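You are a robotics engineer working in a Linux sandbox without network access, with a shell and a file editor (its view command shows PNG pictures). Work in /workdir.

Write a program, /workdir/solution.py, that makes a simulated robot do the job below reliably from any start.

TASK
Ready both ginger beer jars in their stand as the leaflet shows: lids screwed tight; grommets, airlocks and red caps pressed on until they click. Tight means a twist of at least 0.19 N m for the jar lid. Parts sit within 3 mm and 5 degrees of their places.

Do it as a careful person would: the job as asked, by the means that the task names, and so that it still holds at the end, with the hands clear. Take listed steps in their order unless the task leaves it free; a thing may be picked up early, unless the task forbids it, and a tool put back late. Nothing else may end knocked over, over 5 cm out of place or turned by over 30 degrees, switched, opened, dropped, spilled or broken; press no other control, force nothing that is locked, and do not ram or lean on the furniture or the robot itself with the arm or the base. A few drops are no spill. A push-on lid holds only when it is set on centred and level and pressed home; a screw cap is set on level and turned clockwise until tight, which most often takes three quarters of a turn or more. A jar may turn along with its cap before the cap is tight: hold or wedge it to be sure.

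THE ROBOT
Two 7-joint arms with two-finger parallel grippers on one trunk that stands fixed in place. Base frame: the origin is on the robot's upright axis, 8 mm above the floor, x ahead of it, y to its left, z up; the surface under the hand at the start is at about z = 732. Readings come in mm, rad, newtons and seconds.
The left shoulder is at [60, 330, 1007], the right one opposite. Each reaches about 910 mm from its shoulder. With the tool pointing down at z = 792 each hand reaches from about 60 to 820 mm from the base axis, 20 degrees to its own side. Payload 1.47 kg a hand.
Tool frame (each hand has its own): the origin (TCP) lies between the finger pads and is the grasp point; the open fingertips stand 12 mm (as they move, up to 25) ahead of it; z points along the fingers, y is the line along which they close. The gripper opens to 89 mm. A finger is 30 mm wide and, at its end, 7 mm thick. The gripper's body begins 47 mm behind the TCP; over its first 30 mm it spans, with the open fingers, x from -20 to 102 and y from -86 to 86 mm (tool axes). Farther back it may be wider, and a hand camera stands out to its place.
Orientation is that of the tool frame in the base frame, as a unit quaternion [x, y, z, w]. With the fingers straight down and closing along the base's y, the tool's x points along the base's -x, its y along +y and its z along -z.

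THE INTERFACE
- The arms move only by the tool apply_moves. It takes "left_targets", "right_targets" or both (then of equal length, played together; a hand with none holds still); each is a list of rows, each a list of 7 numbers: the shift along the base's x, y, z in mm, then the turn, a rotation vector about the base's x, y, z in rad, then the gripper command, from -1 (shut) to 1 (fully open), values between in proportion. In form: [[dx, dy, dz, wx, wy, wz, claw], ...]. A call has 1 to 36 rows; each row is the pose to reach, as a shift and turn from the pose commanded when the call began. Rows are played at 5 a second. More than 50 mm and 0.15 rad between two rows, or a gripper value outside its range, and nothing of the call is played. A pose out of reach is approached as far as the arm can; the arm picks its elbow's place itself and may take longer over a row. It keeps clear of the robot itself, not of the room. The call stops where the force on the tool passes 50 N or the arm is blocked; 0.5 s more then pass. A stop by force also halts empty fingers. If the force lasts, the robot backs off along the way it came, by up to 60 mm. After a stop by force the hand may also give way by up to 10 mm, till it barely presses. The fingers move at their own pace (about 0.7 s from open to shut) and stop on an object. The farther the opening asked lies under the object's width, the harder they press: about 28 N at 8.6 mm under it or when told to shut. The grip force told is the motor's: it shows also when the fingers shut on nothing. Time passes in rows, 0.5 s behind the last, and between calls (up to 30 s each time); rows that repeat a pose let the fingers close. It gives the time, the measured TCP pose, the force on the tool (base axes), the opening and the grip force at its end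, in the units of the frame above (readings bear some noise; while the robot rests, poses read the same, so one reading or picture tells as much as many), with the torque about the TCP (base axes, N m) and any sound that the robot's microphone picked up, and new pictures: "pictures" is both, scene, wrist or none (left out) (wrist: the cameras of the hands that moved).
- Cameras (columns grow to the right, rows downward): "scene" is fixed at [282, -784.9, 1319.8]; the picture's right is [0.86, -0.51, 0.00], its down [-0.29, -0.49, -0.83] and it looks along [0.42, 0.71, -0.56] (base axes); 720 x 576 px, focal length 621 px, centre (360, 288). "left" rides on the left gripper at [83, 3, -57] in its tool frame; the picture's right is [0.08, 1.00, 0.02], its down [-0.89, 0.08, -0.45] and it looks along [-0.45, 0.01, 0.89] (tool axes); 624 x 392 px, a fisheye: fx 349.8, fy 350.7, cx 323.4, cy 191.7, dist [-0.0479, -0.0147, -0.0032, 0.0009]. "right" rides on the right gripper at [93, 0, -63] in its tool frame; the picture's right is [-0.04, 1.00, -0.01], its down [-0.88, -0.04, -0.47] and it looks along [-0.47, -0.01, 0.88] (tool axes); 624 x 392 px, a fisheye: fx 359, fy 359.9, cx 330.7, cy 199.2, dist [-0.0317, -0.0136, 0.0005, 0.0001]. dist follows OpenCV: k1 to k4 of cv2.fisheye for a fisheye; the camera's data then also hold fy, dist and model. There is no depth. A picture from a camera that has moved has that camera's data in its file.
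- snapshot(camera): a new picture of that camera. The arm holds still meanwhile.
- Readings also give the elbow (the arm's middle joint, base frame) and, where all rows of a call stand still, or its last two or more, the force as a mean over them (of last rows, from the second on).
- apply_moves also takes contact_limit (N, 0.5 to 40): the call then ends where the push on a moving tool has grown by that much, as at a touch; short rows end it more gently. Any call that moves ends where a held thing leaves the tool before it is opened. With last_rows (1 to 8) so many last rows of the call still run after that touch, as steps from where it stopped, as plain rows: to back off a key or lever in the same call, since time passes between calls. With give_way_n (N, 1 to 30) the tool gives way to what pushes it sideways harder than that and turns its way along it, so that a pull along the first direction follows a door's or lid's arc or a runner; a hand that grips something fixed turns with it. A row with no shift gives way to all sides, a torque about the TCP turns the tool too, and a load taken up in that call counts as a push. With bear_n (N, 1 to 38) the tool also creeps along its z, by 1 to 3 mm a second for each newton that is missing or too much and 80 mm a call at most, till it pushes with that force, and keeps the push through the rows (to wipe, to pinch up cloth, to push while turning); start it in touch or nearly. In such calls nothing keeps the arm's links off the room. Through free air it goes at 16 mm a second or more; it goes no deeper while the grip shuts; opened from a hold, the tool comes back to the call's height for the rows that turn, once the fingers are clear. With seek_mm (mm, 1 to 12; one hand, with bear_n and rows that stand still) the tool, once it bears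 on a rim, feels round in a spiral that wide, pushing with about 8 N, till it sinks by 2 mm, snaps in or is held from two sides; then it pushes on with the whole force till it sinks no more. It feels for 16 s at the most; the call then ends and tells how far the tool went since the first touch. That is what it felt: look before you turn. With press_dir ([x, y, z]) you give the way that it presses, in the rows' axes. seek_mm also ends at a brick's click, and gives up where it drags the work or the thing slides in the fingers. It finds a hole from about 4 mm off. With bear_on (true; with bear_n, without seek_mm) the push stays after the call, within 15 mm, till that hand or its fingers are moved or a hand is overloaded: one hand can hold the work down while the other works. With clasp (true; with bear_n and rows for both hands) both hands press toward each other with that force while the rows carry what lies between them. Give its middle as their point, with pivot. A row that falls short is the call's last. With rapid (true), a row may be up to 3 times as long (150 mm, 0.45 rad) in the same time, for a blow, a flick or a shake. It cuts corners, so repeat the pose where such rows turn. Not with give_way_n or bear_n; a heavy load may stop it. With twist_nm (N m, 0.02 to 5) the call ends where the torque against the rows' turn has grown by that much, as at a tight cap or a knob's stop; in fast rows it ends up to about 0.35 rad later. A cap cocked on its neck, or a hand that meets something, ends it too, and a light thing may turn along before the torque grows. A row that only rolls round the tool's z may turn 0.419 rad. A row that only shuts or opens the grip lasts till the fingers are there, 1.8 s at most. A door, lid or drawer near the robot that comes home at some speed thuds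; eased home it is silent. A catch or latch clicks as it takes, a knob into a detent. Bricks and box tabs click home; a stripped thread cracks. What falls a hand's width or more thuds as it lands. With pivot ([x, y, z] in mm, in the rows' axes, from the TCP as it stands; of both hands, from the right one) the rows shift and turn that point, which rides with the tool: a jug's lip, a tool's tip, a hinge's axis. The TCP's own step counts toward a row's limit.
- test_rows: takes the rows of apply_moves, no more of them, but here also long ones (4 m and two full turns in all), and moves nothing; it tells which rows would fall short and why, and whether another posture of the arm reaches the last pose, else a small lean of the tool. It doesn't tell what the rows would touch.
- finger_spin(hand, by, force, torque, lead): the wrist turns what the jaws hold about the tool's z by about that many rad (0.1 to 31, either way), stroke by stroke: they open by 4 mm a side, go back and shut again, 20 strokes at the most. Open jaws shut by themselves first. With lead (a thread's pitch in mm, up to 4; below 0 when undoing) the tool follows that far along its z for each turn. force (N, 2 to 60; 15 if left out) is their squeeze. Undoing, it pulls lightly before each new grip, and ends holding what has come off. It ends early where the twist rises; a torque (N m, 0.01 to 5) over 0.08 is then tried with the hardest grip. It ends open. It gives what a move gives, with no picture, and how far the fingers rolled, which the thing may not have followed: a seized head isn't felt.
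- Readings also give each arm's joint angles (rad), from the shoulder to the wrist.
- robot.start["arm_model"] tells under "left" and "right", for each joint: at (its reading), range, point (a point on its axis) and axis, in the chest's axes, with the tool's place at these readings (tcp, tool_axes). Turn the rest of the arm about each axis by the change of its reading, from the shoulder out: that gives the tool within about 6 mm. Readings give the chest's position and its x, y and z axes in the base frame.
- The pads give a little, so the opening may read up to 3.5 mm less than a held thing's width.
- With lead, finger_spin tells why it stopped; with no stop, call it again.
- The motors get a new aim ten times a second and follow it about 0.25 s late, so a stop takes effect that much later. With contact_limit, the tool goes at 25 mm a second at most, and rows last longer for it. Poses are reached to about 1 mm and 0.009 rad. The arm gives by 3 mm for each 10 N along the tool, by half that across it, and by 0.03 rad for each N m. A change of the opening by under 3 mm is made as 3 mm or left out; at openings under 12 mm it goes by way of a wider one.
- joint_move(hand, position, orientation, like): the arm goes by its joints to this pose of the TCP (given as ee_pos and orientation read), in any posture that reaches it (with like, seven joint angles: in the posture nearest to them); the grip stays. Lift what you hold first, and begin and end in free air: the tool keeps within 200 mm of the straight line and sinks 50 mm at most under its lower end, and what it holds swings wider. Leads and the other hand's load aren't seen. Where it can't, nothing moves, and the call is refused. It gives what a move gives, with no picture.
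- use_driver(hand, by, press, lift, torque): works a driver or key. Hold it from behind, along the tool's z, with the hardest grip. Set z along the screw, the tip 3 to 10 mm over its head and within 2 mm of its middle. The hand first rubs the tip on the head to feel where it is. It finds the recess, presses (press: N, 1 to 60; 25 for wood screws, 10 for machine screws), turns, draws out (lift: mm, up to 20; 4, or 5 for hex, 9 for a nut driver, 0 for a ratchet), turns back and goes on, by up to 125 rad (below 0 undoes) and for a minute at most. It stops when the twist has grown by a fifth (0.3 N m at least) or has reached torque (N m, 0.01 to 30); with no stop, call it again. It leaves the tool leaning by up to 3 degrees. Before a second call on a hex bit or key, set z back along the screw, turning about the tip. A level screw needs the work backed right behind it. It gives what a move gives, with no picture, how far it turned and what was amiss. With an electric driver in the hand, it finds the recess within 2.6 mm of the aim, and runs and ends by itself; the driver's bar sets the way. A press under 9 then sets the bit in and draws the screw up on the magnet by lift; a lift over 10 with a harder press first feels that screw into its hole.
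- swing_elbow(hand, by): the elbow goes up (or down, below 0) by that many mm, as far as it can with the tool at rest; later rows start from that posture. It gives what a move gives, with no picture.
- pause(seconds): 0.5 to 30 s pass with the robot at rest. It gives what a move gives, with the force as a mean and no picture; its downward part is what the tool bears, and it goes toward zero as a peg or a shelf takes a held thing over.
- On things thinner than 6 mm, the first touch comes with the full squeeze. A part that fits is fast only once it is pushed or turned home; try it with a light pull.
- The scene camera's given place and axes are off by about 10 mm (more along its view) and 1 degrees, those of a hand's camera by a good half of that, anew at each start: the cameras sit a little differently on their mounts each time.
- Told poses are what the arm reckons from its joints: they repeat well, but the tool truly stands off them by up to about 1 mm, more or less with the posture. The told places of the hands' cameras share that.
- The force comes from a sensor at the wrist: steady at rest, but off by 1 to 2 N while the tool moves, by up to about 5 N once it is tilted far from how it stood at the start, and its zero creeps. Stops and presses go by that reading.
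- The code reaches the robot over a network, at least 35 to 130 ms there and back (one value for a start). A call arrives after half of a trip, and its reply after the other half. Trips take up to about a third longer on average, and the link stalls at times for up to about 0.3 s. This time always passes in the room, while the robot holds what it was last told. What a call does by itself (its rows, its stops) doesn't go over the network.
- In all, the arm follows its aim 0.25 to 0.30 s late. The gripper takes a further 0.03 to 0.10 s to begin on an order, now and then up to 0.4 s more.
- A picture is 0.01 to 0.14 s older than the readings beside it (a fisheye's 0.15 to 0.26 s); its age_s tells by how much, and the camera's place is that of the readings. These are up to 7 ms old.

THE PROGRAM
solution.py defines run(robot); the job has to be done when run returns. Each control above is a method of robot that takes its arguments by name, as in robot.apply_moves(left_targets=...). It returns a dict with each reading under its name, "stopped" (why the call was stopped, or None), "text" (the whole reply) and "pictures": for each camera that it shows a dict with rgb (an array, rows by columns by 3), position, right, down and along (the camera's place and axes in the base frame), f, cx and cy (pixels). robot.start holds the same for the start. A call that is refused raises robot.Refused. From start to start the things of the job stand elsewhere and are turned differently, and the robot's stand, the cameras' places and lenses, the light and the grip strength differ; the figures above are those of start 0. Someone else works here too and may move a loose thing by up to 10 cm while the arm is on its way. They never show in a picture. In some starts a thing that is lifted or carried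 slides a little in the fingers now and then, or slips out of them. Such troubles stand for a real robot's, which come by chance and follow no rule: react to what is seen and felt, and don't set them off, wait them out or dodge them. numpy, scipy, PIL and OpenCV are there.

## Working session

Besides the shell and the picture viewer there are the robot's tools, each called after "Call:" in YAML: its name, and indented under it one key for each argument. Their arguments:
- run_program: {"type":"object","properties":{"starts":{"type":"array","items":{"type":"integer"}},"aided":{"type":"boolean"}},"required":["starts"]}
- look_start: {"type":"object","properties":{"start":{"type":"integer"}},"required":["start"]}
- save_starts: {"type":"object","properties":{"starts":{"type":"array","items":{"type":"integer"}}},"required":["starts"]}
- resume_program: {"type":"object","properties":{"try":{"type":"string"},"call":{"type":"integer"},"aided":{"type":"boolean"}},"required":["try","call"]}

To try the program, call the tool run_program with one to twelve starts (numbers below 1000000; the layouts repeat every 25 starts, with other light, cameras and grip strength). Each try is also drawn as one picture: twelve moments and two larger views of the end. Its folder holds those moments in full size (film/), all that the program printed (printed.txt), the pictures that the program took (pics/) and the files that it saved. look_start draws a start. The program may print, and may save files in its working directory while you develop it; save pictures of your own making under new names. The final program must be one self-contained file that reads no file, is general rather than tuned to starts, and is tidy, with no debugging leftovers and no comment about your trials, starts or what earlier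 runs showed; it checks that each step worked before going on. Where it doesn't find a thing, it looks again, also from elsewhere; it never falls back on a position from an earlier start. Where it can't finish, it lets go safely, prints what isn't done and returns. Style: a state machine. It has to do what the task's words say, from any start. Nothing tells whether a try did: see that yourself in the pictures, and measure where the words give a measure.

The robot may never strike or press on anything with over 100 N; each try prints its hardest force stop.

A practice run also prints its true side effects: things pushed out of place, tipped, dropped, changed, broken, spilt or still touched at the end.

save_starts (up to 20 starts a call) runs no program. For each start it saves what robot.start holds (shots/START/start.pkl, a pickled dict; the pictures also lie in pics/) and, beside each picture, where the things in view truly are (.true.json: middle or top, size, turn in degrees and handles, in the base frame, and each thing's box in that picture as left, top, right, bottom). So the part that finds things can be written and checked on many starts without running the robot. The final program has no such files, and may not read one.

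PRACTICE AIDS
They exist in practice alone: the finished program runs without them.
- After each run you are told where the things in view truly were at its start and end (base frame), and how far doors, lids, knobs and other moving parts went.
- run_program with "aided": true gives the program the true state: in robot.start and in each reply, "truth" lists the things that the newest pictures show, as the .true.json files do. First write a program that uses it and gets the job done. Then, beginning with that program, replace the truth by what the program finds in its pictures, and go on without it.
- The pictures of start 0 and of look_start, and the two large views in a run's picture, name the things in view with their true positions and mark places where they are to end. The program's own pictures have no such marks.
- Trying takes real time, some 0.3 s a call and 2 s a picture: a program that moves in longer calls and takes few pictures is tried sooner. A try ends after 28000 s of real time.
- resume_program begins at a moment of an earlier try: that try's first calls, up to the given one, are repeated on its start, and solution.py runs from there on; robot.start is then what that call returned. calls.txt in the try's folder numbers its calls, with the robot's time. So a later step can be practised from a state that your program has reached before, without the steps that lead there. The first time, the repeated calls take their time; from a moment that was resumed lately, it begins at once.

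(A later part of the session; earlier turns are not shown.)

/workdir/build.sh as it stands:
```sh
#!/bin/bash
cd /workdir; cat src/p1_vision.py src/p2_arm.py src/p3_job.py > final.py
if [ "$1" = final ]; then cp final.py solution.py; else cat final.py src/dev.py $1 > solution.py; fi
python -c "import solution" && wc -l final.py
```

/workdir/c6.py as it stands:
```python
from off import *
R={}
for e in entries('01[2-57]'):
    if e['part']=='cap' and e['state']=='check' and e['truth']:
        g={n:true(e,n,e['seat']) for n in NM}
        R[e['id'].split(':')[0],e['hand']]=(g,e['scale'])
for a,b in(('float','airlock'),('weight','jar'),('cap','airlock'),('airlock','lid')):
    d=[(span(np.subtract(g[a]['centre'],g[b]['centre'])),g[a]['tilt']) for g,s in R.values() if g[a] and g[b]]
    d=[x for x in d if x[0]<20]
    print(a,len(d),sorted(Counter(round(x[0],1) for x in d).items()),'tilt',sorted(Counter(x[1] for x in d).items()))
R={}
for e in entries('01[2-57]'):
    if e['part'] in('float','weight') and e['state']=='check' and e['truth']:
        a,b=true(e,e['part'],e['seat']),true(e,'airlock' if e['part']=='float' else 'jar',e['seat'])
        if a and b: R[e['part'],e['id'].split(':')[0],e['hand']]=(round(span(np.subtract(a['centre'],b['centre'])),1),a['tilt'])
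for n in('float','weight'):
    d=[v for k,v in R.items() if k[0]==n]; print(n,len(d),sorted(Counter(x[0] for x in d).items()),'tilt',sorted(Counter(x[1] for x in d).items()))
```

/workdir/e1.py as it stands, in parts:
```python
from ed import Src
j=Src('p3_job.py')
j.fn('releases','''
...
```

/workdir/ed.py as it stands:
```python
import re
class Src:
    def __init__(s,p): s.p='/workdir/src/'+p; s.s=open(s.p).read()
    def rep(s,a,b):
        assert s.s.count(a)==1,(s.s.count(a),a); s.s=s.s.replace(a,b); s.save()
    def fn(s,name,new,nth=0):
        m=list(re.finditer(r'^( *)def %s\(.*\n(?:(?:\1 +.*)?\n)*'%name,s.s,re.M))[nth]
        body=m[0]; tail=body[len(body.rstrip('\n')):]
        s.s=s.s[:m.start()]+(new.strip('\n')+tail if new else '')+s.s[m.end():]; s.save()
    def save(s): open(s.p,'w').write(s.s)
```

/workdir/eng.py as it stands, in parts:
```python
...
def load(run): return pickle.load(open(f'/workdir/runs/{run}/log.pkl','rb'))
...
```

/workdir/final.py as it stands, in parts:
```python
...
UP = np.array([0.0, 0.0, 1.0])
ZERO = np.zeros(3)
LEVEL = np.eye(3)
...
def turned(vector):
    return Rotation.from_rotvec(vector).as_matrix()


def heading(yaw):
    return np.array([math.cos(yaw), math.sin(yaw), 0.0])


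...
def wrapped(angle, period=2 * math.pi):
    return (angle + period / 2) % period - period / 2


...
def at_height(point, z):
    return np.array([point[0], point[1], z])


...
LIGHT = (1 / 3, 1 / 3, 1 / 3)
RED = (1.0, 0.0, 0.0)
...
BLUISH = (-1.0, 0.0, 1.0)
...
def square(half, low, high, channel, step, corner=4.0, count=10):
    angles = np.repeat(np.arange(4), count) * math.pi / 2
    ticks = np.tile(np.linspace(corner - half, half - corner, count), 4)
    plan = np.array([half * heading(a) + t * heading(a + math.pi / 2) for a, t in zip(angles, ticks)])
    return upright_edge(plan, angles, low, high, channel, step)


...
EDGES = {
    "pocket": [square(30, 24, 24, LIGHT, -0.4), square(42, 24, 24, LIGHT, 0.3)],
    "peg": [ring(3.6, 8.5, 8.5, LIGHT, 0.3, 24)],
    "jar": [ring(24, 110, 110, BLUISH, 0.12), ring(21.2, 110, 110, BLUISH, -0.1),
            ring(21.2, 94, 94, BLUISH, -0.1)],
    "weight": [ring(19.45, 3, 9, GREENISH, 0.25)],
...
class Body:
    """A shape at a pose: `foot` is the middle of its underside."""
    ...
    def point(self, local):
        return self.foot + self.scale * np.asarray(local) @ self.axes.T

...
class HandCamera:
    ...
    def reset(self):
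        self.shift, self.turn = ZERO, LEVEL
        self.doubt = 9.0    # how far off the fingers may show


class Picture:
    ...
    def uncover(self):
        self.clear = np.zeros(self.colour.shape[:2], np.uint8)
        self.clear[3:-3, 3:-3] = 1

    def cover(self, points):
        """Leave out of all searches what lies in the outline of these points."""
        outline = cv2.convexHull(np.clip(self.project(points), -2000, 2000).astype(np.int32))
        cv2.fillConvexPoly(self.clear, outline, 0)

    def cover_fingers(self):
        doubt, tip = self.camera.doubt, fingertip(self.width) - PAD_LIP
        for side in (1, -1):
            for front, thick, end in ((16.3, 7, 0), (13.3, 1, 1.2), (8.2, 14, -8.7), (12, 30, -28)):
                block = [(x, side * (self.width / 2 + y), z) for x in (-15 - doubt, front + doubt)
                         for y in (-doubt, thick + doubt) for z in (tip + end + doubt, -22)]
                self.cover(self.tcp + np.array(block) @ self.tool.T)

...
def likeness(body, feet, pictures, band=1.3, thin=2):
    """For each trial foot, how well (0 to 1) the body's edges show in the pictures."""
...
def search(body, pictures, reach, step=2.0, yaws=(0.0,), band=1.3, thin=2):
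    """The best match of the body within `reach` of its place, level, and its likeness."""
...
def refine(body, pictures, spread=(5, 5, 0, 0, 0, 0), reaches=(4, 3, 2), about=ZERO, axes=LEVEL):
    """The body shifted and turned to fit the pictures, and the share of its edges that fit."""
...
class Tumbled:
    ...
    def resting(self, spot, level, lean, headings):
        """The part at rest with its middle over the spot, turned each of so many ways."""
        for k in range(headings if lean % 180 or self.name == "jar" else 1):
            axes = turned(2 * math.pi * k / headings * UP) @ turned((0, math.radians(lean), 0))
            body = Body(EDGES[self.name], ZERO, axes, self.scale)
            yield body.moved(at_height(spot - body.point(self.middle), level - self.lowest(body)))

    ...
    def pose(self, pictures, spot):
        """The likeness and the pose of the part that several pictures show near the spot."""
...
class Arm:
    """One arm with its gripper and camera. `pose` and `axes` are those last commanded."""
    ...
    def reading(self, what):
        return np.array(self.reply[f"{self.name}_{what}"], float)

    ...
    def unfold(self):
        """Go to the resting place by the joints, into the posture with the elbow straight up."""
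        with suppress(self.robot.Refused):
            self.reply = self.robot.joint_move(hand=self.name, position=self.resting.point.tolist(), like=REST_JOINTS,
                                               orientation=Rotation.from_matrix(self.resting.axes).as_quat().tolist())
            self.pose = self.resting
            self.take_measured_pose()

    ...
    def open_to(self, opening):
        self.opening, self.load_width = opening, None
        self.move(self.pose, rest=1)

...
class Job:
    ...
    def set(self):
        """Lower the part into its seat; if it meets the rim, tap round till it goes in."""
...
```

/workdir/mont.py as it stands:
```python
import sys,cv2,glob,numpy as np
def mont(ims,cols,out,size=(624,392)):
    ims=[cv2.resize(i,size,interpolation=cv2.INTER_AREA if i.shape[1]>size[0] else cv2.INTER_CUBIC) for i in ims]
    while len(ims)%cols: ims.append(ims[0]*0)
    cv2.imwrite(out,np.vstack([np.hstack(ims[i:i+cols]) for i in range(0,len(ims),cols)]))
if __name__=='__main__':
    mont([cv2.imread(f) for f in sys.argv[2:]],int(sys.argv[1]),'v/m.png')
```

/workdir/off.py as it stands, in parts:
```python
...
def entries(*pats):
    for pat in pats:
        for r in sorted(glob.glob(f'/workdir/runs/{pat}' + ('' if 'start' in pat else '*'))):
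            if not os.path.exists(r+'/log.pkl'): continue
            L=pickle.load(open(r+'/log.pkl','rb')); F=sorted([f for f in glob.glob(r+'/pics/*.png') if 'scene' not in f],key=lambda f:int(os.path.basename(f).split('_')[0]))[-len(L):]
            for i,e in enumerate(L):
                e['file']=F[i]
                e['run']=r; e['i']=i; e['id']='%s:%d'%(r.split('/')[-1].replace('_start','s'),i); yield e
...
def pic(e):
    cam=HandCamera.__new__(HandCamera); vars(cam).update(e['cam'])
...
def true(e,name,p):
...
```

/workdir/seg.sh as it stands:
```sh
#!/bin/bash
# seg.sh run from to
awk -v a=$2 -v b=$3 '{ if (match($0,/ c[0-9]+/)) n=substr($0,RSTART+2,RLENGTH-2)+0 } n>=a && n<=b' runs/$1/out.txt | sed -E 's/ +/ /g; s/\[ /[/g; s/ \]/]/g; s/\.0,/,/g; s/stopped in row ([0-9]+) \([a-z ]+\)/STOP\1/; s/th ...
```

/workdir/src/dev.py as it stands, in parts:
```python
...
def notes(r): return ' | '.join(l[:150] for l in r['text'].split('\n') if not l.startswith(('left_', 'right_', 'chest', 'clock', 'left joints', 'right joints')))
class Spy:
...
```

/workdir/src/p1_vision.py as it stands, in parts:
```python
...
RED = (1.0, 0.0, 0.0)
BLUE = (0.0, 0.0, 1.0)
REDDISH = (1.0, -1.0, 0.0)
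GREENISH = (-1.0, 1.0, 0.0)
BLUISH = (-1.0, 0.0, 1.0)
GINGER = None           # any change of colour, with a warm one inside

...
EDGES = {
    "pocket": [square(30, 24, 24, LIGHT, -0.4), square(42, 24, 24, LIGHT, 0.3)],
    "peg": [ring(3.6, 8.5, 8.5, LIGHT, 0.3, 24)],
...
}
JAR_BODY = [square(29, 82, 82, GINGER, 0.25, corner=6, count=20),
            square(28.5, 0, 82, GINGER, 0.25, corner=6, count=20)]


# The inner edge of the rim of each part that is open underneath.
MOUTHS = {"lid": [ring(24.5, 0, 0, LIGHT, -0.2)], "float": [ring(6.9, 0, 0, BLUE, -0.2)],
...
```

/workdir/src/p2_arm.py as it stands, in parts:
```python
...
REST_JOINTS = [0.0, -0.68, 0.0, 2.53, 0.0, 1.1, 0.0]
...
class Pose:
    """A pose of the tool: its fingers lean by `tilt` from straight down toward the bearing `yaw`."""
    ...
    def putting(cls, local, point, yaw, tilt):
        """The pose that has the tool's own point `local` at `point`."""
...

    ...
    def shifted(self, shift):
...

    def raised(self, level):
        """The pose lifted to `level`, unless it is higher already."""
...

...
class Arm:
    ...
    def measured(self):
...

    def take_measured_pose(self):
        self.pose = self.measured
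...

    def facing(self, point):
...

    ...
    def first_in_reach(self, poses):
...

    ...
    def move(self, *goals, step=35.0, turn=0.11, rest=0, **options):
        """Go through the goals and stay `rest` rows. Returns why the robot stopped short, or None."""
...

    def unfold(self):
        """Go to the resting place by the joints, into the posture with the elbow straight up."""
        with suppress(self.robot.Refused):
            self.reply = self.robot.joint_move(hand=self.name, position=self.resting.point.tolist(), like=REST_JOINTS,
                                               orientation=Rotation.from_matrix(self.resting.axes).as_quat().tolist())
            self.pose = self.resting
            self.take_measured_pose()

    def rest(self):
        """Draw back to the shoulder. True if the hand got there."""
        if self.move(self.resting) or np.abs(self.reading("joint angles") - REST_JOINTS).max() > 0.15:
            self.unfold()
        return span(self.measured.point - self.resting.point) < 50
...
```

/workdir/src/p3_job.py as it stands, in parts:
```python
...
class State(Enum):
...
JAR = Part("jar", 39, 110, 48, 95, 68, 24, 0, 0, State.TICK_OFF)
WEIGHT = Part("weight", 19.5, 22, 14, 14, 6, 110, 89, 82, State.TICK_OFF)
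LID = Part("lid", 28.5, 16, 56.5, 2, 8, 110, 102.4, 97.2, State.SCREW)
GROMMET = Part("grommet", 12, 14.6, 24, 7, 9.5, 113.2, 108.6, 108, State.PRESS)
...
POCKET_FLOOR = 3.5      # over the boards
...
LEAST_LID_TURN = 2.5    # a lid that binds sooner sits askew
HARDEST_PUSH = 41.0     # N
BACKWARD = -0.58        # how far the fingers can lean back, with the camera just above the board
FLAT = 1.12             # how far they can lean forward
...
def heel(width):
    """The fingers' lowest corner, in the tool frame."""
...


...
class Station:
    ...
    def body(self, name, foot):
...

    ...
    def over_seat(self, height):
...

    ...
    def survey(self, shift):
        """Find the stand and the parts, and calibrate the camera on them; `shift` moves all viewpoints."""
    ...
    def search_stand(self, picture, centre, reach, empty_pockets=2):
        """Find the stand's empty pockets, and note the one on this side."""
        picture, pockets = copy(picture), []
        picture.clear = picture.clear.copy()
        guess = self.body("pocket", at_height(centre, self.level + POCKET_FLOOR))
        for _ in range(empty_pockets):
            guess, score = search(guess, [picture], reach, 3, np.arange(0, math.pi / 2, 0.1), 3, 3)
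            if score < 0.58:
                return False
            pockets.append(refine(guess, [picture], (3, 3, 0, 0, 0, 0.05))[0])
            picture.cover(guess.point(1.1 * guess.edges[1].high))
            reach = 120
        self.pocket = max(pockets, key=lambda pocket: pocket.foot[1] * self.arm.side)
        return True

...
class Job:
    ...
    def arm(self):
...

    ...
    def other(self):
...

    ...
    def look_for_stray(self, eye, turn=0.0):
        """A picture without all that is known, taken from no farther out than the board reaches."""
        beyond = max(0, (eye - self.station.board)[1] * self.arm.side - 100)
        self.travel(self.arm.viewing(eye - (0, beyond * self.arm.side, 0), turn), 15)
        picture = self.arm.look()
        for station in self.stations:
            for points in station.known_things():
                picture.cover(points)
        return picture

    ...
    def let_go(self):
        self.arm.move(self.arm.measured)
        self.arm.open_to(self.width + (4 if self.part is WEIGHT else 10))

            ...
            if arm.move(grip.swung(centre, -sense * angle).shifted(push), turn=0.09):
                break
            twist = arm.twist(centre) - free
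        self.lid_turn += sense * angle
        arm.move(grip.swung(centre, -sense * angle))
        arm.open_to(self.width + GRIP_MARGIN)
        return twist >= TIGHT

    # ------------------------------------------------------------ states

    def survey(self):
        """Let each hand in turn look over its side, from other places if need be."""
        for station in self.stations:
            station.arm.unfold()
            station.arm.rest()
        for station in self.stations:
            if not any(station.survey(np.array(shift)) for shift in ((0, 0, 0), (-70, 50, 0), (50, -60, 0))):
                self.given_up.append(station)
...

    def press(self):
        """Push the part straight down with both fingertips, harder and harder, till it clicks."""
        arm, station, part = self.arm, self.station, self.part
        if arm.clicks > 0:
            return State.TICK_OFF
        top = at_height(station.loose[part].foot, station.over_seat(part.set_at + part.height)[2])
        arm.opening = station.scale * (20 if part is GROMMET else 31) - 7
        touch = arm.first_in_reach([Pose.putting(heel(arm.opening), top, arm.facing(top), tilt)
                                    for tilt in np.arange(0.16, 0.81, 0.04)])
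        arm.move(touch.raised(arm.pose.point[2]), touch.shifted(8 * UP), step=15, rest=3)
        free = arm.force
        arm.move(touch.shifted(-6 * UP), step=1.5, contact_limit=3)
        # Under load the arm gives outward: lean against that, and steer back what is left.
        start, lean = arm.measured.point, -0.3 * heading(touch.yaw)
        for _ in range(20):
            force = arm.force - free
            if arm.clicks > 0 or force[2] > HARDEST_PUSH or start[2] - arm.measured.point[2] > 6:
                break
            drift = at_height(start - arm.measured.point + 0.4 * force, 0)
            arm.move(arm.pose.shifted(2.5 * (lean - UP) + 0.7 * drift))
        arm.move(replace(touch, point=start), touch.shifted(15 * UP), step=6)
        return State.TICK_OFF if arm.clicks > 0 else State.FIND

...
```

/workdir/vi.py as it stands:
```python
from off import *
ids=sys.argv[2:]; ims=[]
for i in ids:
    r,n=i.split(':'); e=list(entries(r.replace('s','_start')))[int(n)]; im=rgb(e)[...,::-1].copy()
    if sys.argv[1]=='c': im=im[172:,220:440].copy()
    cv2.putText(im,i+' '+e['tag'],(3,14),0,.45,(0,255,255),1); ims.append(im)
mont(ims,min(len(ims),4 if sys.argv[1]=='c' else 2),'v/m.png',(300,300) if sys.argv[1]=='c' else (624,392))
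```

View /workdir/v/m.png

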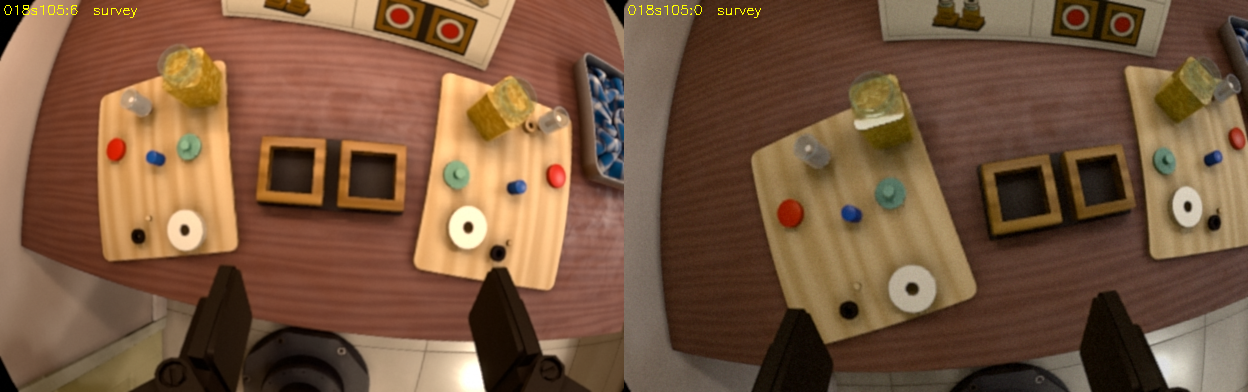

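```bash
cd /workdir && cat > d1.py <<'E'
from off import *
from multiprocessing import Pool
YEL=(0.5,0.5,-1.0)
V={'old':[square(30,24,24,LIGHT,-0.4),square(42,24,24,LIGHT,0.3)],
   'warm':[square(30,24,24,LIGHT,-0.4),square(42,24,24,None,0.3)],
   'warm2':[square(30,24,24,LIGHT,-0.4),square(42,24,24,None,0.4)],
   'green':[square(30,24,24,LIGHT,-0.4),square(42,24,24,(0,1.,0),0.25)]}
def one(e):
    P=pic(e); P.camera.reset(); P.uncover(); P.cover_fingers(); out=[]
    for k,ed in V.items():
        p=copy(P); p.clear=p.clear.copy(); g=Body(ed,np.array([590.,0,753.5]),LEVEL,.97); sc=[]
        for reach in (250,120,250):
            if len(sc)==2: g=Body(ed,np.array([590.,0,753.5]),LEVEL,.97)
            g,s=search(g,[p],reach,3,np.arange(0,math.pi/2,.1),3,3); sc.append(s); p.cover(g.point(1.1*g.edges[1].high))
        out.append(sc)
    return e['id'],np.array(out)
if __name__=='__main__':
    E=[]
    for r in sorted(glob.glob('runs/01[348]_*')):
        seen=set()
        for e in entries(r[5:]):
            if e['state']=='survey' and e['hand'] not in seen: seen.add(e['hand']); E.append(e)
    print(len(E)); t=time.time()
    R=Pool(2).map(one,E); A=np.array([r[1] for r in R]); np.set_printoptions(precision=2)
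    for i,k in enumerate(V): print(k,'true min',np.sort(A[:,i,:2].min(1))[:6],'false max',np.sort(A[:,i,2])[-6:],'margin',np.sort(A[:,i,1]-A[:,i,2])[:4])
    print(time.time()-t)
E
python d1.py
```

```text
60
old true min [0.42 0.55 0.66 0.66 0.69 0.73] false max [0.54 0.55 0.56 0.56 0.56 0.59] margin [-0.06  0.06  0.16  0.17]
warm true min [0.81 0.81 0.82 0.83 0.85 0.89] false max [0.89 0.9  0.9  0.91 0.91 0.92] margin [0.01 0.01 0.02 0.04]
warm2 true min [0.76 0.79 0.8  0.81 0.81 0.86] false max [0.85 0.85 0.86 0.86 0.87 0.87] margin [0.   0.03 0.04 0.05]
green true min [0.42 0.62 0.67 0.68 0.73 0.77] false max [0.56 0.56 0.57 0.59 0.6  0.63] margin [-0.08  0.13  0.15  0.23]
407.42623567581177
```

```bash
cd /workdir && python - <<'E'
s=open('d1.py').read()
a=s.index("V={"); b=s.index("def one")
s=s[:a]+"""V={'f+g':[square(30,24,24,LIGHT,-0.4),square(42,24,24,(0,1.,0),0.25),square(30,24,0,BLUISH,0.4)],
   'f+w':[square(30,24,24,LIGHT,-0.4),square(42,24,24,None,0.4),square(30,24,0,BLUISH,0.4)],
   'f+w+g':[square(30,24,24,RED,-0.5),square(42,24,24,None,0.4),square(30,24,0,BLUISH,0.4),square(42,24,24,(0,1.,0),0.25)]}
"""+s[b:]
s+="    for i in range(len(V)): print([(R[j][0],A[j,i]) for j in np.argsort(A[:,i,1]-A[:,i,2])[:3]])\n"
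open('d1.py','w').write(s)
E
python d1.py
```

```text
60
f+g true min [0.4  0.42 0.63 0.65 0.65 0.66] false max [0.46 0.46 0.47 0.48 0.51 0.55] margin [-0.06  0.06  0.22  0.23]
f+w true min [0.62 0.67 0.74 0.74 0.76 0.76] false max [0.74 0.74 0.75 0.76 0.77 0.82] margin [-0.12  0.04  0.05  0.05]
f+w+g true min [0.46 0.55 0.67 0.68 0.71 0.72] false max [0.52 0.53 0.53 0.53 0.54 0.57] margin [0.02 0.14 0.21 0.22]
473.1884527206421
[('018s105:6', array([0.42, 0.5 , 0.55])), ('014s17:0', array([0.95, 0.4 , 0.34])), ('014s34:6', array([0.82, 0.68, 0.46]))]
[('018s105:6', array([0.62, 0.64, 0.75])), ('014s20:0', array([0.79, 0.82, 0.77])), ('014s21:6', array([0.89, 0.86, 0.82]))]
[('014s17:0', array([0.96, 0.46, 0.44])), ('018s108:0', array([0.75, 0.67, 0.53])), ('018s105:6', array([0.55, 0.55, 0.34]))]
```

```bash
cd /workdir && cat > d2.py <<'E'
from off import *
np.set_printoptions(precision=2)
ED={'inL':square(30,24,24,LIGHT,-0.4),'inR':square(30,24,24,RED,-0.4),'outL':square(42,24,24,LIGHT,.3),'outG':square(42,24,24,(0,1.,0),.25),'outY':square(42,24,24,(0,1.,-1.),.25),'outW':square(42,24,24,None,.4),'flo':square(30,24,0,BLUISH,.4),'flR':square(30,24,0,RED,-.4),'outX':square(42,24,24,(0,1.5,-.8),.3)}
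print(list(ED)); rows=[]
for r in sorted(glob.glob('runs/01[348]_*')):
    seen=set()
    for e in entries(r[5:]):
        if e['state']=='survey' and e['hand'] not in seen:
            seen.add(e['hand']); P=pic(e); P.camera.reset(); P.uncover(); P.cover_fingers()
            t=true(e,'stand',ZERO)
            if not t: continue
            c=at_height(t['centre'],753.5); y=math.radians(t['yaw']); y=wrapped(y,math.pi/2)
            for sg in (1,-1):
                g=Body([ED['inL'],ED['outW']],c+sg*50*heading(y+math.pi/2),turned(y*UP),.97); g,s=search(g,[P],15,3,[0],3,3)
                rows.append((e['id'],np.array([float(likeness(replace(g,edges=[ed]),g.foot,[P],3,1)) for ed in ED.values()])))
A=np.array([r[1] for r in rows]); print(np.percentile(A,[0,3,10,50],axis=0))
for i in np.argsort(A[:,0]+A[:,2])[:8]: print(*rows[i])
E
python d2.py; python vi.py f 014s17:0 018s108:0
```

```text
['inL', 'inR', 'outL', 'outG', 'outY', 'outW', 'flo', 'flR', 'outX']
[[ 0.19  0.23  0.03  0.37 -0.84  0.6   0.28  0.23 -0.24]
 [ 0.7   0.72  0.47  0.56 -0.67  0.8   0.32  0.47  0.23]
 [ 0.88  0.95  0.61  0.7  -0.35  0.92  0.4   0.77  0.42]
 [ 1.    1.    0.96  0.99  0.24  1.    0.64  0.94  0.88]]
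018s105:6 [0.53 0.63 0.03 0.37 0.93 0.98 0.37 0.61 0.83]
014s17:0 [0.19 0.23 0.6  0.6  0.53 0.6  0.28 0.23 0.6 ]
018s105:6 [0.71 0.77 0.29 0.66 0.96 0.99 0.28 0.77 0.91]
018s105:0 [0.75 0.81 0.35 0.66 0.8  0.97 0.71 0.71 0.93]
018s105:0 [0.73 0.79 0.43 0.71 0.98 0.99 0.64 0.76 0.96]
013s4:6 [0.63 0.67 0.58 0.7  0.34 0.94 0.45 0.76 0.52]
018s108:0 [ 0.83  0.98  0.5   0.5  -0.31  0.6   0.67  0.26  0.25]
014s22:0 [0.84 0.88 0.52 0.55 0.77 0.95 0.33 0.97 0.74]
```

View /workdir/v/m.png

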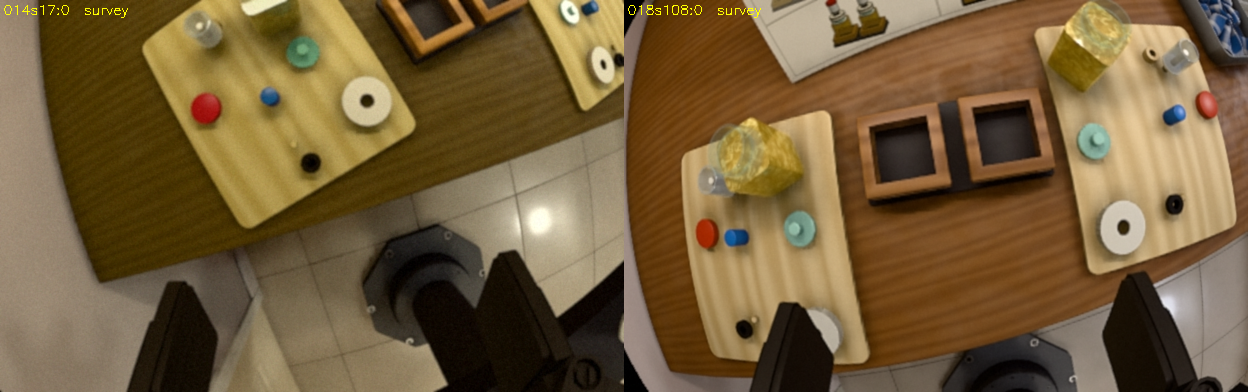

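```bash
cd /workdir && python - <<'E'
s=open('d1.py').read()
a=s.index("V={"); b=s.index("def one")
s=s[:a]+"""V={'3':[square(30,24,24,RED,-0.4),square(42,24,24,(0,1.,0),0.25),square(42,24,24,None,0.4)],
   '4':[square(30,24,24,RED,-0.4),square(42,24,24,(0,1.,0),0.25),square(42,24,24,None,0.4),square(30,24,0,RED,-0.4)]}
"""+s[b:]
open('d1.py','w').write(s)
E
python d1.py; cat > d3.py <<'E'
from off import *
from d1 import V
np.set_printoptions(precision=2)
V=dict(V,old=EDGES['pocket']); R=[]
for e in entries('01[348]'):
    if e['part']=='jar' and e['state']=='carry':
        P=pic(e); out=[]
        for k,ed in V.items():
            g=Body(ed,*e['pocket'],e['scale']); b,s=search(g,[P],8,1.0,np.arange(-.1,.11,.02)); b,_=refine(b,[P],(5,5,0,0,0,.05)); out.append([s,*b.foot[:2],math.degrees(b.yaw)])
        R.append(out)
R=np.array(R); print(len(R))
for i,k in enumerate(V): d=R[:,i,1:]-R[:,2,1:]; print(k,np.sort(R[:,i,0])[:8],d.mean(0),np.percentile(abs(d),[50,90,100],axis=0).T.ravel())
E
python d3.py
```

```text
60
3 true min [0.5  0.67 0.7  0.78 0.8  0.83] false max [0.58 0.59 0.6  0.6  0.64 0.66] margin [0.05 0.16 0.22 0.23]
4 true min [0.49 0.66 0.76 0.77 0.79 0.8 ] false max [0.54 0.55 0.55 0.56 0.61 0.81] margin [-0.15  0.02  0.24  0.27]
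381.3460581302643
[('014s17:0', array([1.  , 0.5 , 0.46])), ('018s108:0', array([0.81, 0.67, 0.51])), ('014s22:0', array([0.84, 0.78, 0.56]))]
[('018s108:0', array([0.73, 0.66, 0.81])), ('014s17:0', array([1.  , 0.49, 0.47])), ('018s112:6', array([0.88, 0.8 , 0.56]))]Traceback (most recent call last):
  File "/workdir/d3.py", line 9, in <module>
    g=Body(ed,*e['pocket'],e['scale']); b,s=search(g,[P],8,1.0,np.arange(-.1,.11,.02)); b,_=refine(b,[P],(5,5,0,0,0,.05)); out.append([s,*b.foot[:2],math.degrees(b.yaw)])
               ~^^^^^^^^^^
KeyError: 'pocket'
```

```bash
cd /workdir && sed -i "s/entries('01\[348\]')/entries('01[5678]')/; s/e\['state'\]=='carry':/e['state']=='carry' and e.get('pocket'):/" d3.py && python d3.py
```

```text
59
3 [0.79 0.8  0.8  0.81 0.82 0.83 0.83 0.83] [0.27 0.12 0.13] [0.26 0.49 0.98 0.11 0.32 0.77 0.15 0.33 0.56]
4 [0.79 0.79 0.83 0.83 0.83 0.85 0.85 0.85] [0.39 0.02 0.12] [0.4  0.71 0.94 0.26 0.46 0.86 0.15 0.36 0.55]
old [0.76 0.76 0.76 0.77 0.78 0.78 0.78 0.79] [0. 0. 0.] [0. 0. 0. 0. 0. 0. 0. 0. 0.]
```

```bash
cd /workdir && python c6.py '01[48]' 2>&1 | tail -12 | cut -c1-400; grep -h "SETZ weight" runs/018*/out.txt | awk '{printf "%s ",$3}'; echo; grep -n "STATE left weight\|STATE right weight" runs/018_start107/out.txt | head -20
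```

```text
float 50 [(0.0, 11), (1.0, 18), (1.4, 11), (2.0, 6), (2.2, 2), (2.8, 1), (3.2, 1)] tilt [(0, 50)]
weight 51 [(0.0, 4), (1.0, 20), (1.4, 21), (2.0, 4), (2.2, 2)] tilt [(0, 51)]
cap 50 [(0.0, 29), (1.0, 19), (1.4, 2)] tilt [(0, 50)]
airlock 49 [(0.0, 49)] tilt [(0, 49)]
float 51 [(0.0, 10), (1.0, 16), (1.4, 12), (2.0, 6), (2.2, 4), (3.2, 1), (3.6, 1), (101.8, 1)] tilt [(0, 50), (114, 1)]
weight 57 [(0.0, 4), (1.0, 25), (1.4, 20), (2.0, 7), (2.2, 1)] tilt [(0, 57)]
0.6 0.4 -0.1 1.4 -0.2 0.1 -0.1 -0.3 -0.5 -0.2 0.8 -0.2 -0.2 -0.2 -0.9 0.3 -0.2 1.0 0.1 -0.3 -0.6 0.3 -1.0 
183:STATE left weight find c70 t115
189:STATE left weight grasp c72 t117
198:STATE left weight lift c77 t127
202:STATE left weight carry c79 t129
209:STATE left weight set c81 t132
215:STATE left weight check c85 t140
221:STATE left weight tick_off c88 t143
222:STATE left weight choose c88 t143
225:STATE right weight find c90 t148
231:STATE right weight grasp c92 t150
240:STATE right weight lift c97 t160
244:STATE right weight carry c99 t162
251:STATE right weight set c101 t165
257:STATE right weight check c105 t173
268:STATE right weight look_round c112 t179
312:STATE right weight give_up c146 t253
313:STATE right weight choose c146 t253
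```

```bash
cd /workdir && python - <<'E'
from ed import *
v=Src('p1_vision.py')
v.s=v.s.replace('GINGER = None           # any change','WARM = None             # any change').replace('GINGER','WARM'); v.save()
v.rep("BLUE = (0.0, 0.0, 1.0)\n","GREEN = (0.0, 1.0, 0.0)\nBLUE = (0.0, 0.0, 1.0)\n")
v.rep('"pocket": [square(30, 24, 24, LIGHT, -0.4), square(42, 24, 24, LIGHT, 0.3)],','"pocket": [square(30, 24, 24, RED, -0.4), square(42, 24, 24, GREEN, 0.25)],')
v.rep("JAR_BODY = [","POCKET_FROM_AFAR = EDGES[\"pocket\"] + [square(42, 24, 24, WARM, 0.4)]\nJAR_BODY = [")
v.rep("corner=6, count=20)]\n\n\n# The inner","corner=6, count=20)]\n\n# The inner")
j=Src('p3_job.py')
j.rep('''        guess = self.body("pocket", at_height(centre, self.level + POCKET_FLOOR))
''','''        guess = Body(POCKET_FROM_AFAR, at_height(centre, self.level + POCKET_FLOOR), LEVEL, self.scale)
''')
j.rep("pockets.append(refine(guess, [picture], (3, 3, 0, 0, 0, 0.05))[0])",'pockets.append(refine(replace(guess, edges=EDGES["pocket"]), [picture], (3, 3, 0, 0, 0, 0.05))[0])')
j.rep("14, 14, 6, 110, 89, 82","14, 14, 6, 110, 98, 82")
j.rep("self.arm.open_to(self.width + (4 if self.part is WEIGHT else 10))","self.arm.open_to(self.width + 10)")
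j.rep("""        for station in self.stations:
            if not any(station.survey(np.array(shift)) for shift in ((0, 0, 0), (-70, 50, 0), (50, -60, 0))):
                self.given_up.append(station)
""","""        for station, other in zip(self.stations, self.stations[::-1]):
            station.level, station.scale = other.level, other.scale
            if not any(station.survey(np.array(shift)) for shift in ((0, 0, 0), (-70, 50, 0), (50, -60, 0))):
                self.given_up.append(station)
""")
E
./seg.sh 018_start104 0 8 1 | cut -c1-330 | head; for r in runs/01[3-8]*; do head -8 $r/out.txt | grep -l -E "blocked|leant|reach" >/dev/null && echo $r; done; python - <<'E'
import pickle,glob,numpy as np
np.set_printoptions(suppress=True,precision=2,linewidth=200)
R=[]
for f in glob.glob('shots/*/start.pkl'):
    s=pickle.load(open(f,'rb')); R.append((s['left_elbow'][1],f.split('/')[1],np.array(s['left_elbow']),np.array(s['left_ee_pos']),np.array(s['left_joint angles']),np.array(s['right_elbow'])))
for r in sorted(R,key=lambda r:-r[0])[:14]: print(*r[1:])
print(len(R))
E
cat fk.py
```

```text
STATE right survey c0 t0
 c1 l 0 [500.1 366.7 1040.9] F [0. -0.1 0.] T [0.02, 0.01, 0.0] w 88.9 0.1 j [-0.8 -1.2 -0.7 1.5] el [531. 1223.] the left forearm leant on something, up to 15 N | | stopped (left hand): the arm was blocked (forearm on something outside)
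 c2 l 28 [390.8 330.9 1021.2] F [0.3 -0.5 0.] T [0.06, 0.05, 0.01] w 88.9 0.1 j [-0.8 -0.4 -0.4 1.2] el [435. 1253.] the left forearm leant on something, up to 22 N | 
 c3 l 0 [390.4 330. 1021.5] F [0.3 -0.4 0.2] T [0.06, 0.05, 0.01] w 88.9 0.0 j [-0.7 0. 0. 1.1] el [330. 1268.] 
 c4 r 0 [390. -329.6 1021.8] F [-0.2 0.2 -0.1] T [-0.03, -0.03, -0.01] w 88.9 0.0 j [-0.7 0. -0. 1.1] el [-331. 1267.] 
 c5 r 1 [390.1 -329.6 1021.9] F [0.1 0.2 -0.2] T [-0.03, 0, -0.01] w 88.9 0.0 j [-0.7 -0. 0. 1.1] el [-331. 1268.] 
 c6 l 12 [588.9 70.8 1047.9] F [0.6 -0.8 0.2] T [0.11, 0.09, 0.06] w 88.9 0.1 j [-0. 0.5 -0.5 0.5] el [304. 1300.] 
 pic 0 c7 
 search pocket 0.92 [764. 63. 753.5] yaw 11.5 lean 0.0
 refine pocket 0.50 [766.2 61.4 753.5] yaw 11.1 lean 0.0
runs/015_start33
runs/018_start104
104 [ 119.   531.  1217.9] [ 509.5  369.5 1027.1] [ 1.62 -0.83 -1.24  1.91 -0.77  1.57 -2.62] [ 193.  -309.  1271.9]
16 [  82.8  518.1 1237.1] [ 390.5  248.3 1099.4] [ 1.49 -0.81 -0.78  2.06 -0.54  1.7  -2.33] [  48.9 -302.  1303. ]
129 [ 119.   514.1 1233. ] [ 492.2  328.7 1070.2] [ 1.63 -0.77 -1.13  1.87 -0.68  1.64 -2.56] [ 139.8 -371.1 1290.9]
159 [  59.1  513.9 1241. ] [ 383.5  259.2 1093. ] [ 1.37 -0.79 -0.73  2.11 -0.5   1.66 -2.39] [  79.1 -360.7 1302.1]
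184 [ 102.9  511.1 1240. ] [ 408.2  218.6 1047.7] [ 1.58 -0.77 -0.9   2.15 -0.58  1.54 -2.28] [ 146.1 -369.2 1289.1]
229 [ 106.   510.  1239.1] [ 459.7  271.4 1011.4] [ 1.57 -0.74 -1.09  2.13 -0.65  1.44 -2.44] [  78.9 -369.  1302. ]
154 [ 108.1  510.  1239. ] [ 459.6  271.8 1033.5] [ 1.58 -0.75 -1.06  2.07 -0.64  1.51 -2.44] [  79.1 -323.  1303.9]
9 [ 104.9  499.  1248. ] [ 410.7  213.7 1079.6] [ 1.6  -0.73 -0.88  2.05 -0.54  1.61 -2.3 ] [  76.1 -326.  1304. ]
109 [  40.   492.9 1254.8] [ 383.7  258.4 1092.8] [ 1.24 -0.72 -0.68  2.12 -0.43  1.61 -2.47] [  75.  -376.1 1300.7]
21 [  32.   486.1 1258.9] [ 386.3  254.7 1063.2] [ 1.19 -0.69 -0.68  2.2  -0.41  1.51 -2.49] [  70.  -385.  1298.9]
179 [  59.   468.1 1271.1] [ 429.7  256.6 1006.9] [ 1.27 -0.58 -0.88  2.24 -0.45  1.32 -2.54] [  77.2 -364.9 1302. ]
11 [  54.   451.8 1278.2] [ 409.5  215.2 1035.3] [ 1.23 -0.54 -0.73  2.2  -0.36  1.37 -2.49] [  78. -336. 1304.]
6 [  55.1  447.8 1280.1] [ 410.8  213.1 1056.8] [ 1.24 -0.53 -0.71  2.14 -0.34  1.43 -2.5 ] [  54.9 -416.9 1292. ]
4 [  56.1  446.8 1280.9] [ 411.2  212.4 1067. ] [ 1.24 -0.52 -0.71  2.11 -0.33  1.46 -2.5 ] [  77.2 -325.  1303.9]
35
from off import *
S=pickle.load(open('/workdir/shots/0/start.pkl','rb'))
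def fk(h,q):
    m=S['arm_model'][h]; p=np.array(m['tcp']); R=np.array(m['tool_axes']).T
    for i in range(6,-1,-1):
        T=turned(np.array(m['axis'][i])*(q[i]-m['at'][i])); c=np.array(m['point'][i]); p=c+T@(p-c); R=T@R
    return p+S['chest position'],R
def ik(h,pose,q0,w3=100):
    def f(q):
        p,R=fk(h,q); return np.r_[p-pose.point,300*Rotation.from_matrix(R@pose.axes.T).as_rotvec(),w3*q[2]]
    r=least_squares(f,q0); return r.x,r.cost
if __name__=='__main__':
    for h,s in (('left',1),('right',-1)):
        print(ik(h,Pose(np.array([390,330*s,1022.]),0,.2),[0,-.5,0,2.2,0,1.2,0])[0].round(2).tolist())
```

```bash
cd /workdir && ./seg.sh 015_start33 0 4 1 | cut -c1-250 | head -5; cat > xe.py <<'E'

def run(robot):
    OUT.append(open('out.txt', 'w', buffering=1))
    R = Spy(robot); arm = Arm(R, 'left')
    print(robot.start['left_elbow'], np.round(robot.start['left_joint angles'], 2).tolist())
    r = R.swing_elbow(hand='left', by=120); print(r['left_elbow'], np.round(r['left_joint angles'], 2).tolist(), notes(r))
    arm.unfold(); print(arm.reading('elbow'), notes(arm.reply))
E
./build.sh xe.py
```

```text
STATE right survey c0 t0
 c1 l 29 [405.1 247.9 1046.9] F [0. 0.4 0.] T [-0.05, 0.01, 0.0] w 88.8 0.1 j [-0.7 -0.8 -0.4 1.4] el [484. 1261.] the left forearm leant on something, up to 42 N | hardest press of base, trunk or arm so far: 39 N | | STOP13: the arm was blocked (for
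 c2 l 0 [404.2 249.6 1048.9] F [0.1 0.1 -0.8] T [-0.02, 0.02, 0.0] w 88.8 0.0 j [-0.6 -0.7 -0.3 1.4] el [474. 1267.] the left forearm leant on something, up to 53 N | hardest press of base, trunk or arm so far: 41 N | | stopped (left hand): the arm w
 c3 r 29 [390. -329.7 1021.8] F [0.2 0.6 -0.1] T [-0.09, 0.04, -0.01] w 88.8 0.1 j [-0.7 0.1 0.1 1.1] el [-314. 1267.] hardest press of base, trunk or arm so far: 41 N | 
 c4 l 20 [592.3 70.5 1051.6] F [-3. -1.5 -2.7] T [0.13, -0.62, 0.12] w 88.8 0.0 j [0. -0.4 -0.5 0.6] el [304. 1300.] hardest press of base, trunk or arm so far: 41 N | 
1583 final.py
```

Call:
run_program:
  starts: [104,33,129]
  aided: true

```text
start 104: the program ran to its end; ended at 6 s after 2 calls; force stops 0; side effects: none; picture: runs/023_start104/film.png
truly, at the start (base frame, mm): jar stand middle [751.0, 109.0, 751.0], turned -79.0 degrees; starter jar middle [759.0, 311.0, 795.0], turned -119.0 degrees; glass weight middle [664.0, 318.0, 753.0], turned -26.0 degrees; airlock float middle [660.0, 377.0, 757.0], turned 99.0 degrees; starter jar middle [789.0, -69.0, 795.0], turned 87.0 degrees; glass weight middle [701.0, -100.0, 753.0], turned -88.0 degrees; airlock float middle [720.0, -145.0, 757.0], turned -22.0 degrees; jar lid middle [593.0, 308.0, 751.0], turned 102.0 degrees; grommet middle [587.0, 402.0, 750.0], turned -141.0 degrees; airlock middle [741.0, 406.0, 775.0], turned 140.0 degrees; dust cap middle [694.0, 408.0, 749.0], turned 5.0 degrees; jar lid middle [615.0, -121.0, 751.0], turned -11.0 degrees; grommet middle [638.0, -174.0, 750.0], turned -75.0 degrees; airlock middle [806.0, -131.0, 775.0], turned -91.0 degrees; dust cap middle [758.0, -187.0, 749.0], turned 75.0 degrees; parts board middle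 [727.0, -149.0, 744.0], turned -70.0 degrees
truly, at the end (base frame, mm): jar stand middle [751.0, 109.0, 751.0], turned -79.0 degrees; starter jar middle [759.0, 311.0, 795.0], turned -119.0 degrees; glass weight middle [664.0, 318.0, 753.0], turned -26.0 degrees; airlock float middle [660.0, 377.0, 757.0], turned 99.0 degrees; starter jar middle [789.0, -69.0, 795.0], turned 87.0 degrees; glass weight middle [701.0, -100.0, 753.0], turned -88.0 degrees; airlock float middle [720.0, -145.0, 757.0], turned -22.0 degrees; jar lid middle [593.0, 308.0, 751.0], turned 102.0 degrees; grommet middle [587.0, 402.0, 750.0], turned -141.0 degrees; airlock middle [741.0, 406.0, 775.0], turned 140.0 degrees; dust cap middle [694.0, 408.0, 749.0], turned 5.0 degrees; jar lid middle [615.0, -121.0, 751.0], turned -11.0 degrees; grommet middle [638.0, -174.0, 750.0], turned -75.0 degrees; airlock middle [806.0, -131.0, 775.0], turned -91.0 degrees; dust cap middle [758.0, -187.0, 749.0], turned 75.0 degrees; parts board middle [727.0, -149.0, 744.0], turned -70.0 degrees
[119.0, 531.0, 1217.9] [1.62, -0.83, -1.24, 1.91, -0.77, 1.57, -2.62]
[83.9, 406.1, 1293.9] [1.22, -0.28, -1.18, 1.96, -0.27, 1.3, -3.01] left hand out of reach, approached as far as the arm can: row 1
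[ -84.9  330.  1266.9]

start 33: the program ran to its end; ended at 5 s after 2 calls; force stops 0; side effects: none; picture: runs/023_start33/film.png
truly, at the start (base frame, mm): jar stand middle [707.0, 66.0, 769.0], turned -90.0 degrees; starter jar middle [725.0, 274.0, 816.0], turned -71.0 degrees; glass weight middle [647.0, 252.0, 771.0], turned 104.0 degrees; airlock float middle [648.0, 340.0, 775.0], turned 60.0 degrees; starter jar middle [784.0, -94.0, 816.0], turned 39.0 degrees; glass weight middle [687.0, -87.0, 771.0], turned 60.0 degrees; airlock float middle [704.0, -207.0, 775.0], turned -116.0 degrees; jar lid middle [527.0, 254.0, 768.0], turned 76.0 degrees; grommet middle [532.0, 363.0, 768.0], turned 137.0 degrees; airlock middle [713.0, 338.0, 795.0], turned 82.0 degrees; dust cap middle [660.0, 402.0, 766.0], turned -33.0 degrees; jar lid middle [589.0, -100.0, 768.0], turned -88.0 degrees; grommet middle [599.0, -181.0, 768.0], turned -38.0 degrees; airlock middle [771.0, -227.0, 795.0], turned -36.0 degrees; dust cap middle [716.0, -285.0, 766.0], turned 109.0 degrees; parts board middle [631.0, 328.0, 762.0], turned -90.0 degrees
truly, at the end (base frame, mm): jar stand middle [707.0, 66.0, 769.0], turned -90.0 degrees; starter jar middle [725.0, 274.0, 816.0], turned -71.0 degrees; glass weight middle [647.0, 252.0, 771.0], turned 104.0 degrees; airlock float middle [648.0, 340.0, 775.0], turned 60.0 degrees; starter jar middle [784.0, -94.0, 816.0], turned 39.0 degrees; glass weight middle [687.0, -87.0, 771.0], turned 60.0 degrees; airlock float middle [704.0, -207.0, 775.0], turned -116.0 degrees; jar lid middle [527.0, 254.0, 768.0], turned 76.0 degrees; grommet middle [532.0, 363.0, 768.0], turned 137.0 degrees; airlock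 middle [713.0, 338.0, 795.0], turned 82.0 degrees; dust cap middle [660.0, 402.0, 766.0], turned -33.0 degrees; jar lid middle [589.0, -100.0, 768.0], turned -88.0 degrees; grommet middle [599.0, -181.0, 768.0], turned -38.0 degrees; airlock middle [771.0, -227.0, 795.0], turned -36.0 degrees; dust cap middle [716.0, -285.0, 766.0], turned 109.0 degrees; parts board middle [631.0, 328.0, 762.0], turned -90.0 degrees
[112.1, 495.0, 1249.0] [1.63, -0.71, -0.92, 2.07, -0.55, 1.55, -2.28]
[37.0, 400.1, 1294.9] [0.92, -0.39, -0.48, 2.1, -0.18, 1.39, -2.63] left hand out of reach, approached as far as the arm can: row 1
[ -84.   331.8 1266.9]

start 129: the program ran to its end; ended at 6 s after 2 calls; force stops 0; side effects: none; picture: runs/023_start129/film.png
truly, at the start (base frame, mm): jar stand middle [751.0, 109.0, 751.0], turned -79.0 degrees; starter jar middle [759.0, 311.0, 795.0], turned -119.0 degrees; glass weight middle [664.0, 318.0, 753.0], turned -26.0 degrees; airlock float middle [660.0, 377.0, 757.0], turned 99.0 degrees; starter jar middle [789.0, -69.0, 795.0], turned 87.0 degrees; glass weight middle [701.0, -100.0, 753.0], turned -88.0 degrees; airlock float middle [720.0, -145.0, 757.0], turned -22.0 degrees; jar lid middle [593.0, 308.0, 751.0], turned 102.0 degrees; grommet middle [587.0, 402.0, 750.0], turned -141.0 degrees; airlock middle [741.0, 406.0, 775.0], turned 140.0 degrees; dust cap middle [694.0, 408.0, 749.0], turned 5.0 degrees; jar lid middle [615.0, -121.0, 751.0], turned -11.0 degrees; grommet middle [638.0, -174.0, 750.0], turned -75.0 degrees; airlock middle [806.0, -131.0, 775.0], turned -91.0 degrees; dust cap middle [758.0, -187.0, 749.0], turned 75.0 degrees; parts board middle [669.0, 363.0, 744.0],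 turned -90.0 degrees
truly, at the end (base frame, mm): jar stand middle [751.0, 109.0, 751.0], turned -79.0 degrees; starter jar middle [759.0, 311.0, 795.0], turned -119.0 degrees; glass weight middle [664.0, 318.0, 753.0], turned -26.0 degrees; airlock float middle [660.0, 377.0, 757.0], turned 99.0 degrees; starter jar middle [789.0, -69.0, 795.0], turned 87.0 degrees; glass weight middle [701.0, -100.0, 753.0], turned -88.0 degrees; airlock float middle [720.0, -145.0, 757.0], turned -22.0 degrees; jar lid middle [593.0, 308.0, 751.0], turned 102.0 degrees; grommet middle [587.0, 402.0, 750.0], turned -141.0 degrees; airlock middle [741.0, 406.0, 775.0], turned 140.0 degrees; dust cap middle [694.0, 408.0, 749.0], turned 5.0 degrees; jar lid middle [615.0, -121.0, 751.0], turned -11.0 degrees; grommet middle [638.0, -174.0, 750.0], turned -75.0 degrees; airlock middle [806.0, -131.0, 775.0], turned -91.0 degrees; dust cap middle [758.0, -187.0, 749.0], turned 75.0 degrees; parts board middle [669.0, 363.0, 744.0], turned -90.0 degrees
[119.0, 514.1, 1233.0] [1.63, -0.77, -1.13, 1.87, -0.68, 1.64, -2.56]
[69.0, 386.1, 1298.8] [0.96, -0.26, -0.84, 1.92, -0.2, 1.4, -2.97] left hand out of reach, approached as far as the arm can: row 1
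[ -84.   332.1 1267.9]
```

```bash
cd /workdir && python - <<'E'
from ed import *
a=Src('p2_arm.py')
a.fn('unfold','''
    def unfold(self):
        """Go to the resting place by the joints, into the posture with the elbow straight up."""
        if abs(self.reading("elbow")[1] - self.shoulder[1]) > 60:
            with suppress(self.robot.Refused):
                self.reply = self.robot.swing_elbow(hand=self.name, by=120)
        with suppress(self.robot.Refused):
            self.reply = self.robot.joint_move(hand=self.name, position=self.resting.point.tolist(), like=REST_JOINTS,
                                               orientation=Rotation.from_matrix(self.resting.axes).as_quat().tolist())
            self.pose = self.resting
        self.take_measured_pose()
''')
j=Src('p3_job.py')
j.rep("HARDEST_PUSH = 41.0     # N\n","LIGHT_PUSH = 15.0       # N\nHARD_PUSHES = (23.0, 30.0, 37.0, 43.0)\n")
j.fn('press','''
    def press(self):
        """Set both fingertips on the part and push it down till it clicks."""
        arm, station, part = self.arm, self.station, self.part
        if arm.clicks > 0:
            return State.TICK_OFF
        top = at_height(station.loose[part].foot, station.over_seat(part.set_at + part.height)[2])
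        arm.opening = station.scale * (20 if part is GROMMET else 32) - 7
        touch = arm.first_in_reach([Pose.putting(heel(arm.opening), top, arm.facing(top), tilt)
                                    for tilt in np.arange(0.16, 0.81, 0.04)])
        arm.move(touch.raised(arm.pose.point[2]), touch.shifted(8 * UP), step=15, rest=3)
        free = arm.force
        arm.move(touch.shifted(-6 * UP), step=1.5, contact_limit=3)
        self.push_home(replace(touch, point=arm.measured.point), free)
        if arm.width > arm.opening + 4:
            # The fingers have slid off and clamp the part: set it down before they open.
            arm.move(arm.pose.shifted(-50 * UP), step=1.5, contact_limit=4)
            self.let_go()
        arm.move(touch.shifted(15 * UP), step=6)
        return State.TICK_OFF if arm.clicks > 0 else State.FIND
''')
j.rep('''    # ------------------------------------------------------------ states
''','''    def push_home(self, touch, free):
        """Push straight down from a touch, harder and harder, till it clicks; `free` is the force in free air."""
        arm, lean = self.arm, -0.3 * heading(touch.yaw)
        # Under load the arm gives outward: lean against that, and steer back what is left.
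        for _ in range(12):
            force, drift = arm.force - free, arm.measured.point - touch.point
            if arm.clicks > 0 or force[2] > LIGHT_PUSH or drift[2] < -6:
                break
            arm.move(arm.pose.shifted(2.5 * (lean - UP) + 0.7 * at_height(0.4 * force - drift, 0)))
        # Harder pushes go the same way, but briefly, so that the fingertips don't creep off.
        way = arm.pose.point - at_height(touch.point, arm.measured.point[2])
        for push in HARD_PUSHES:
            if arm.clicks > 0 or force[2] < LIGHT_PUSH or arm.width > arm.opening + 4:
                break
            deep = touch.shifted(push / force[2] * way)
            arm.move(deep, deep, deep, touch, step=15, rest=1)
        arm.move(touch, step=6)

    # ------------------------------------------------------------ states
''')
E
./build.sh
```

```text
1602 final.py
```

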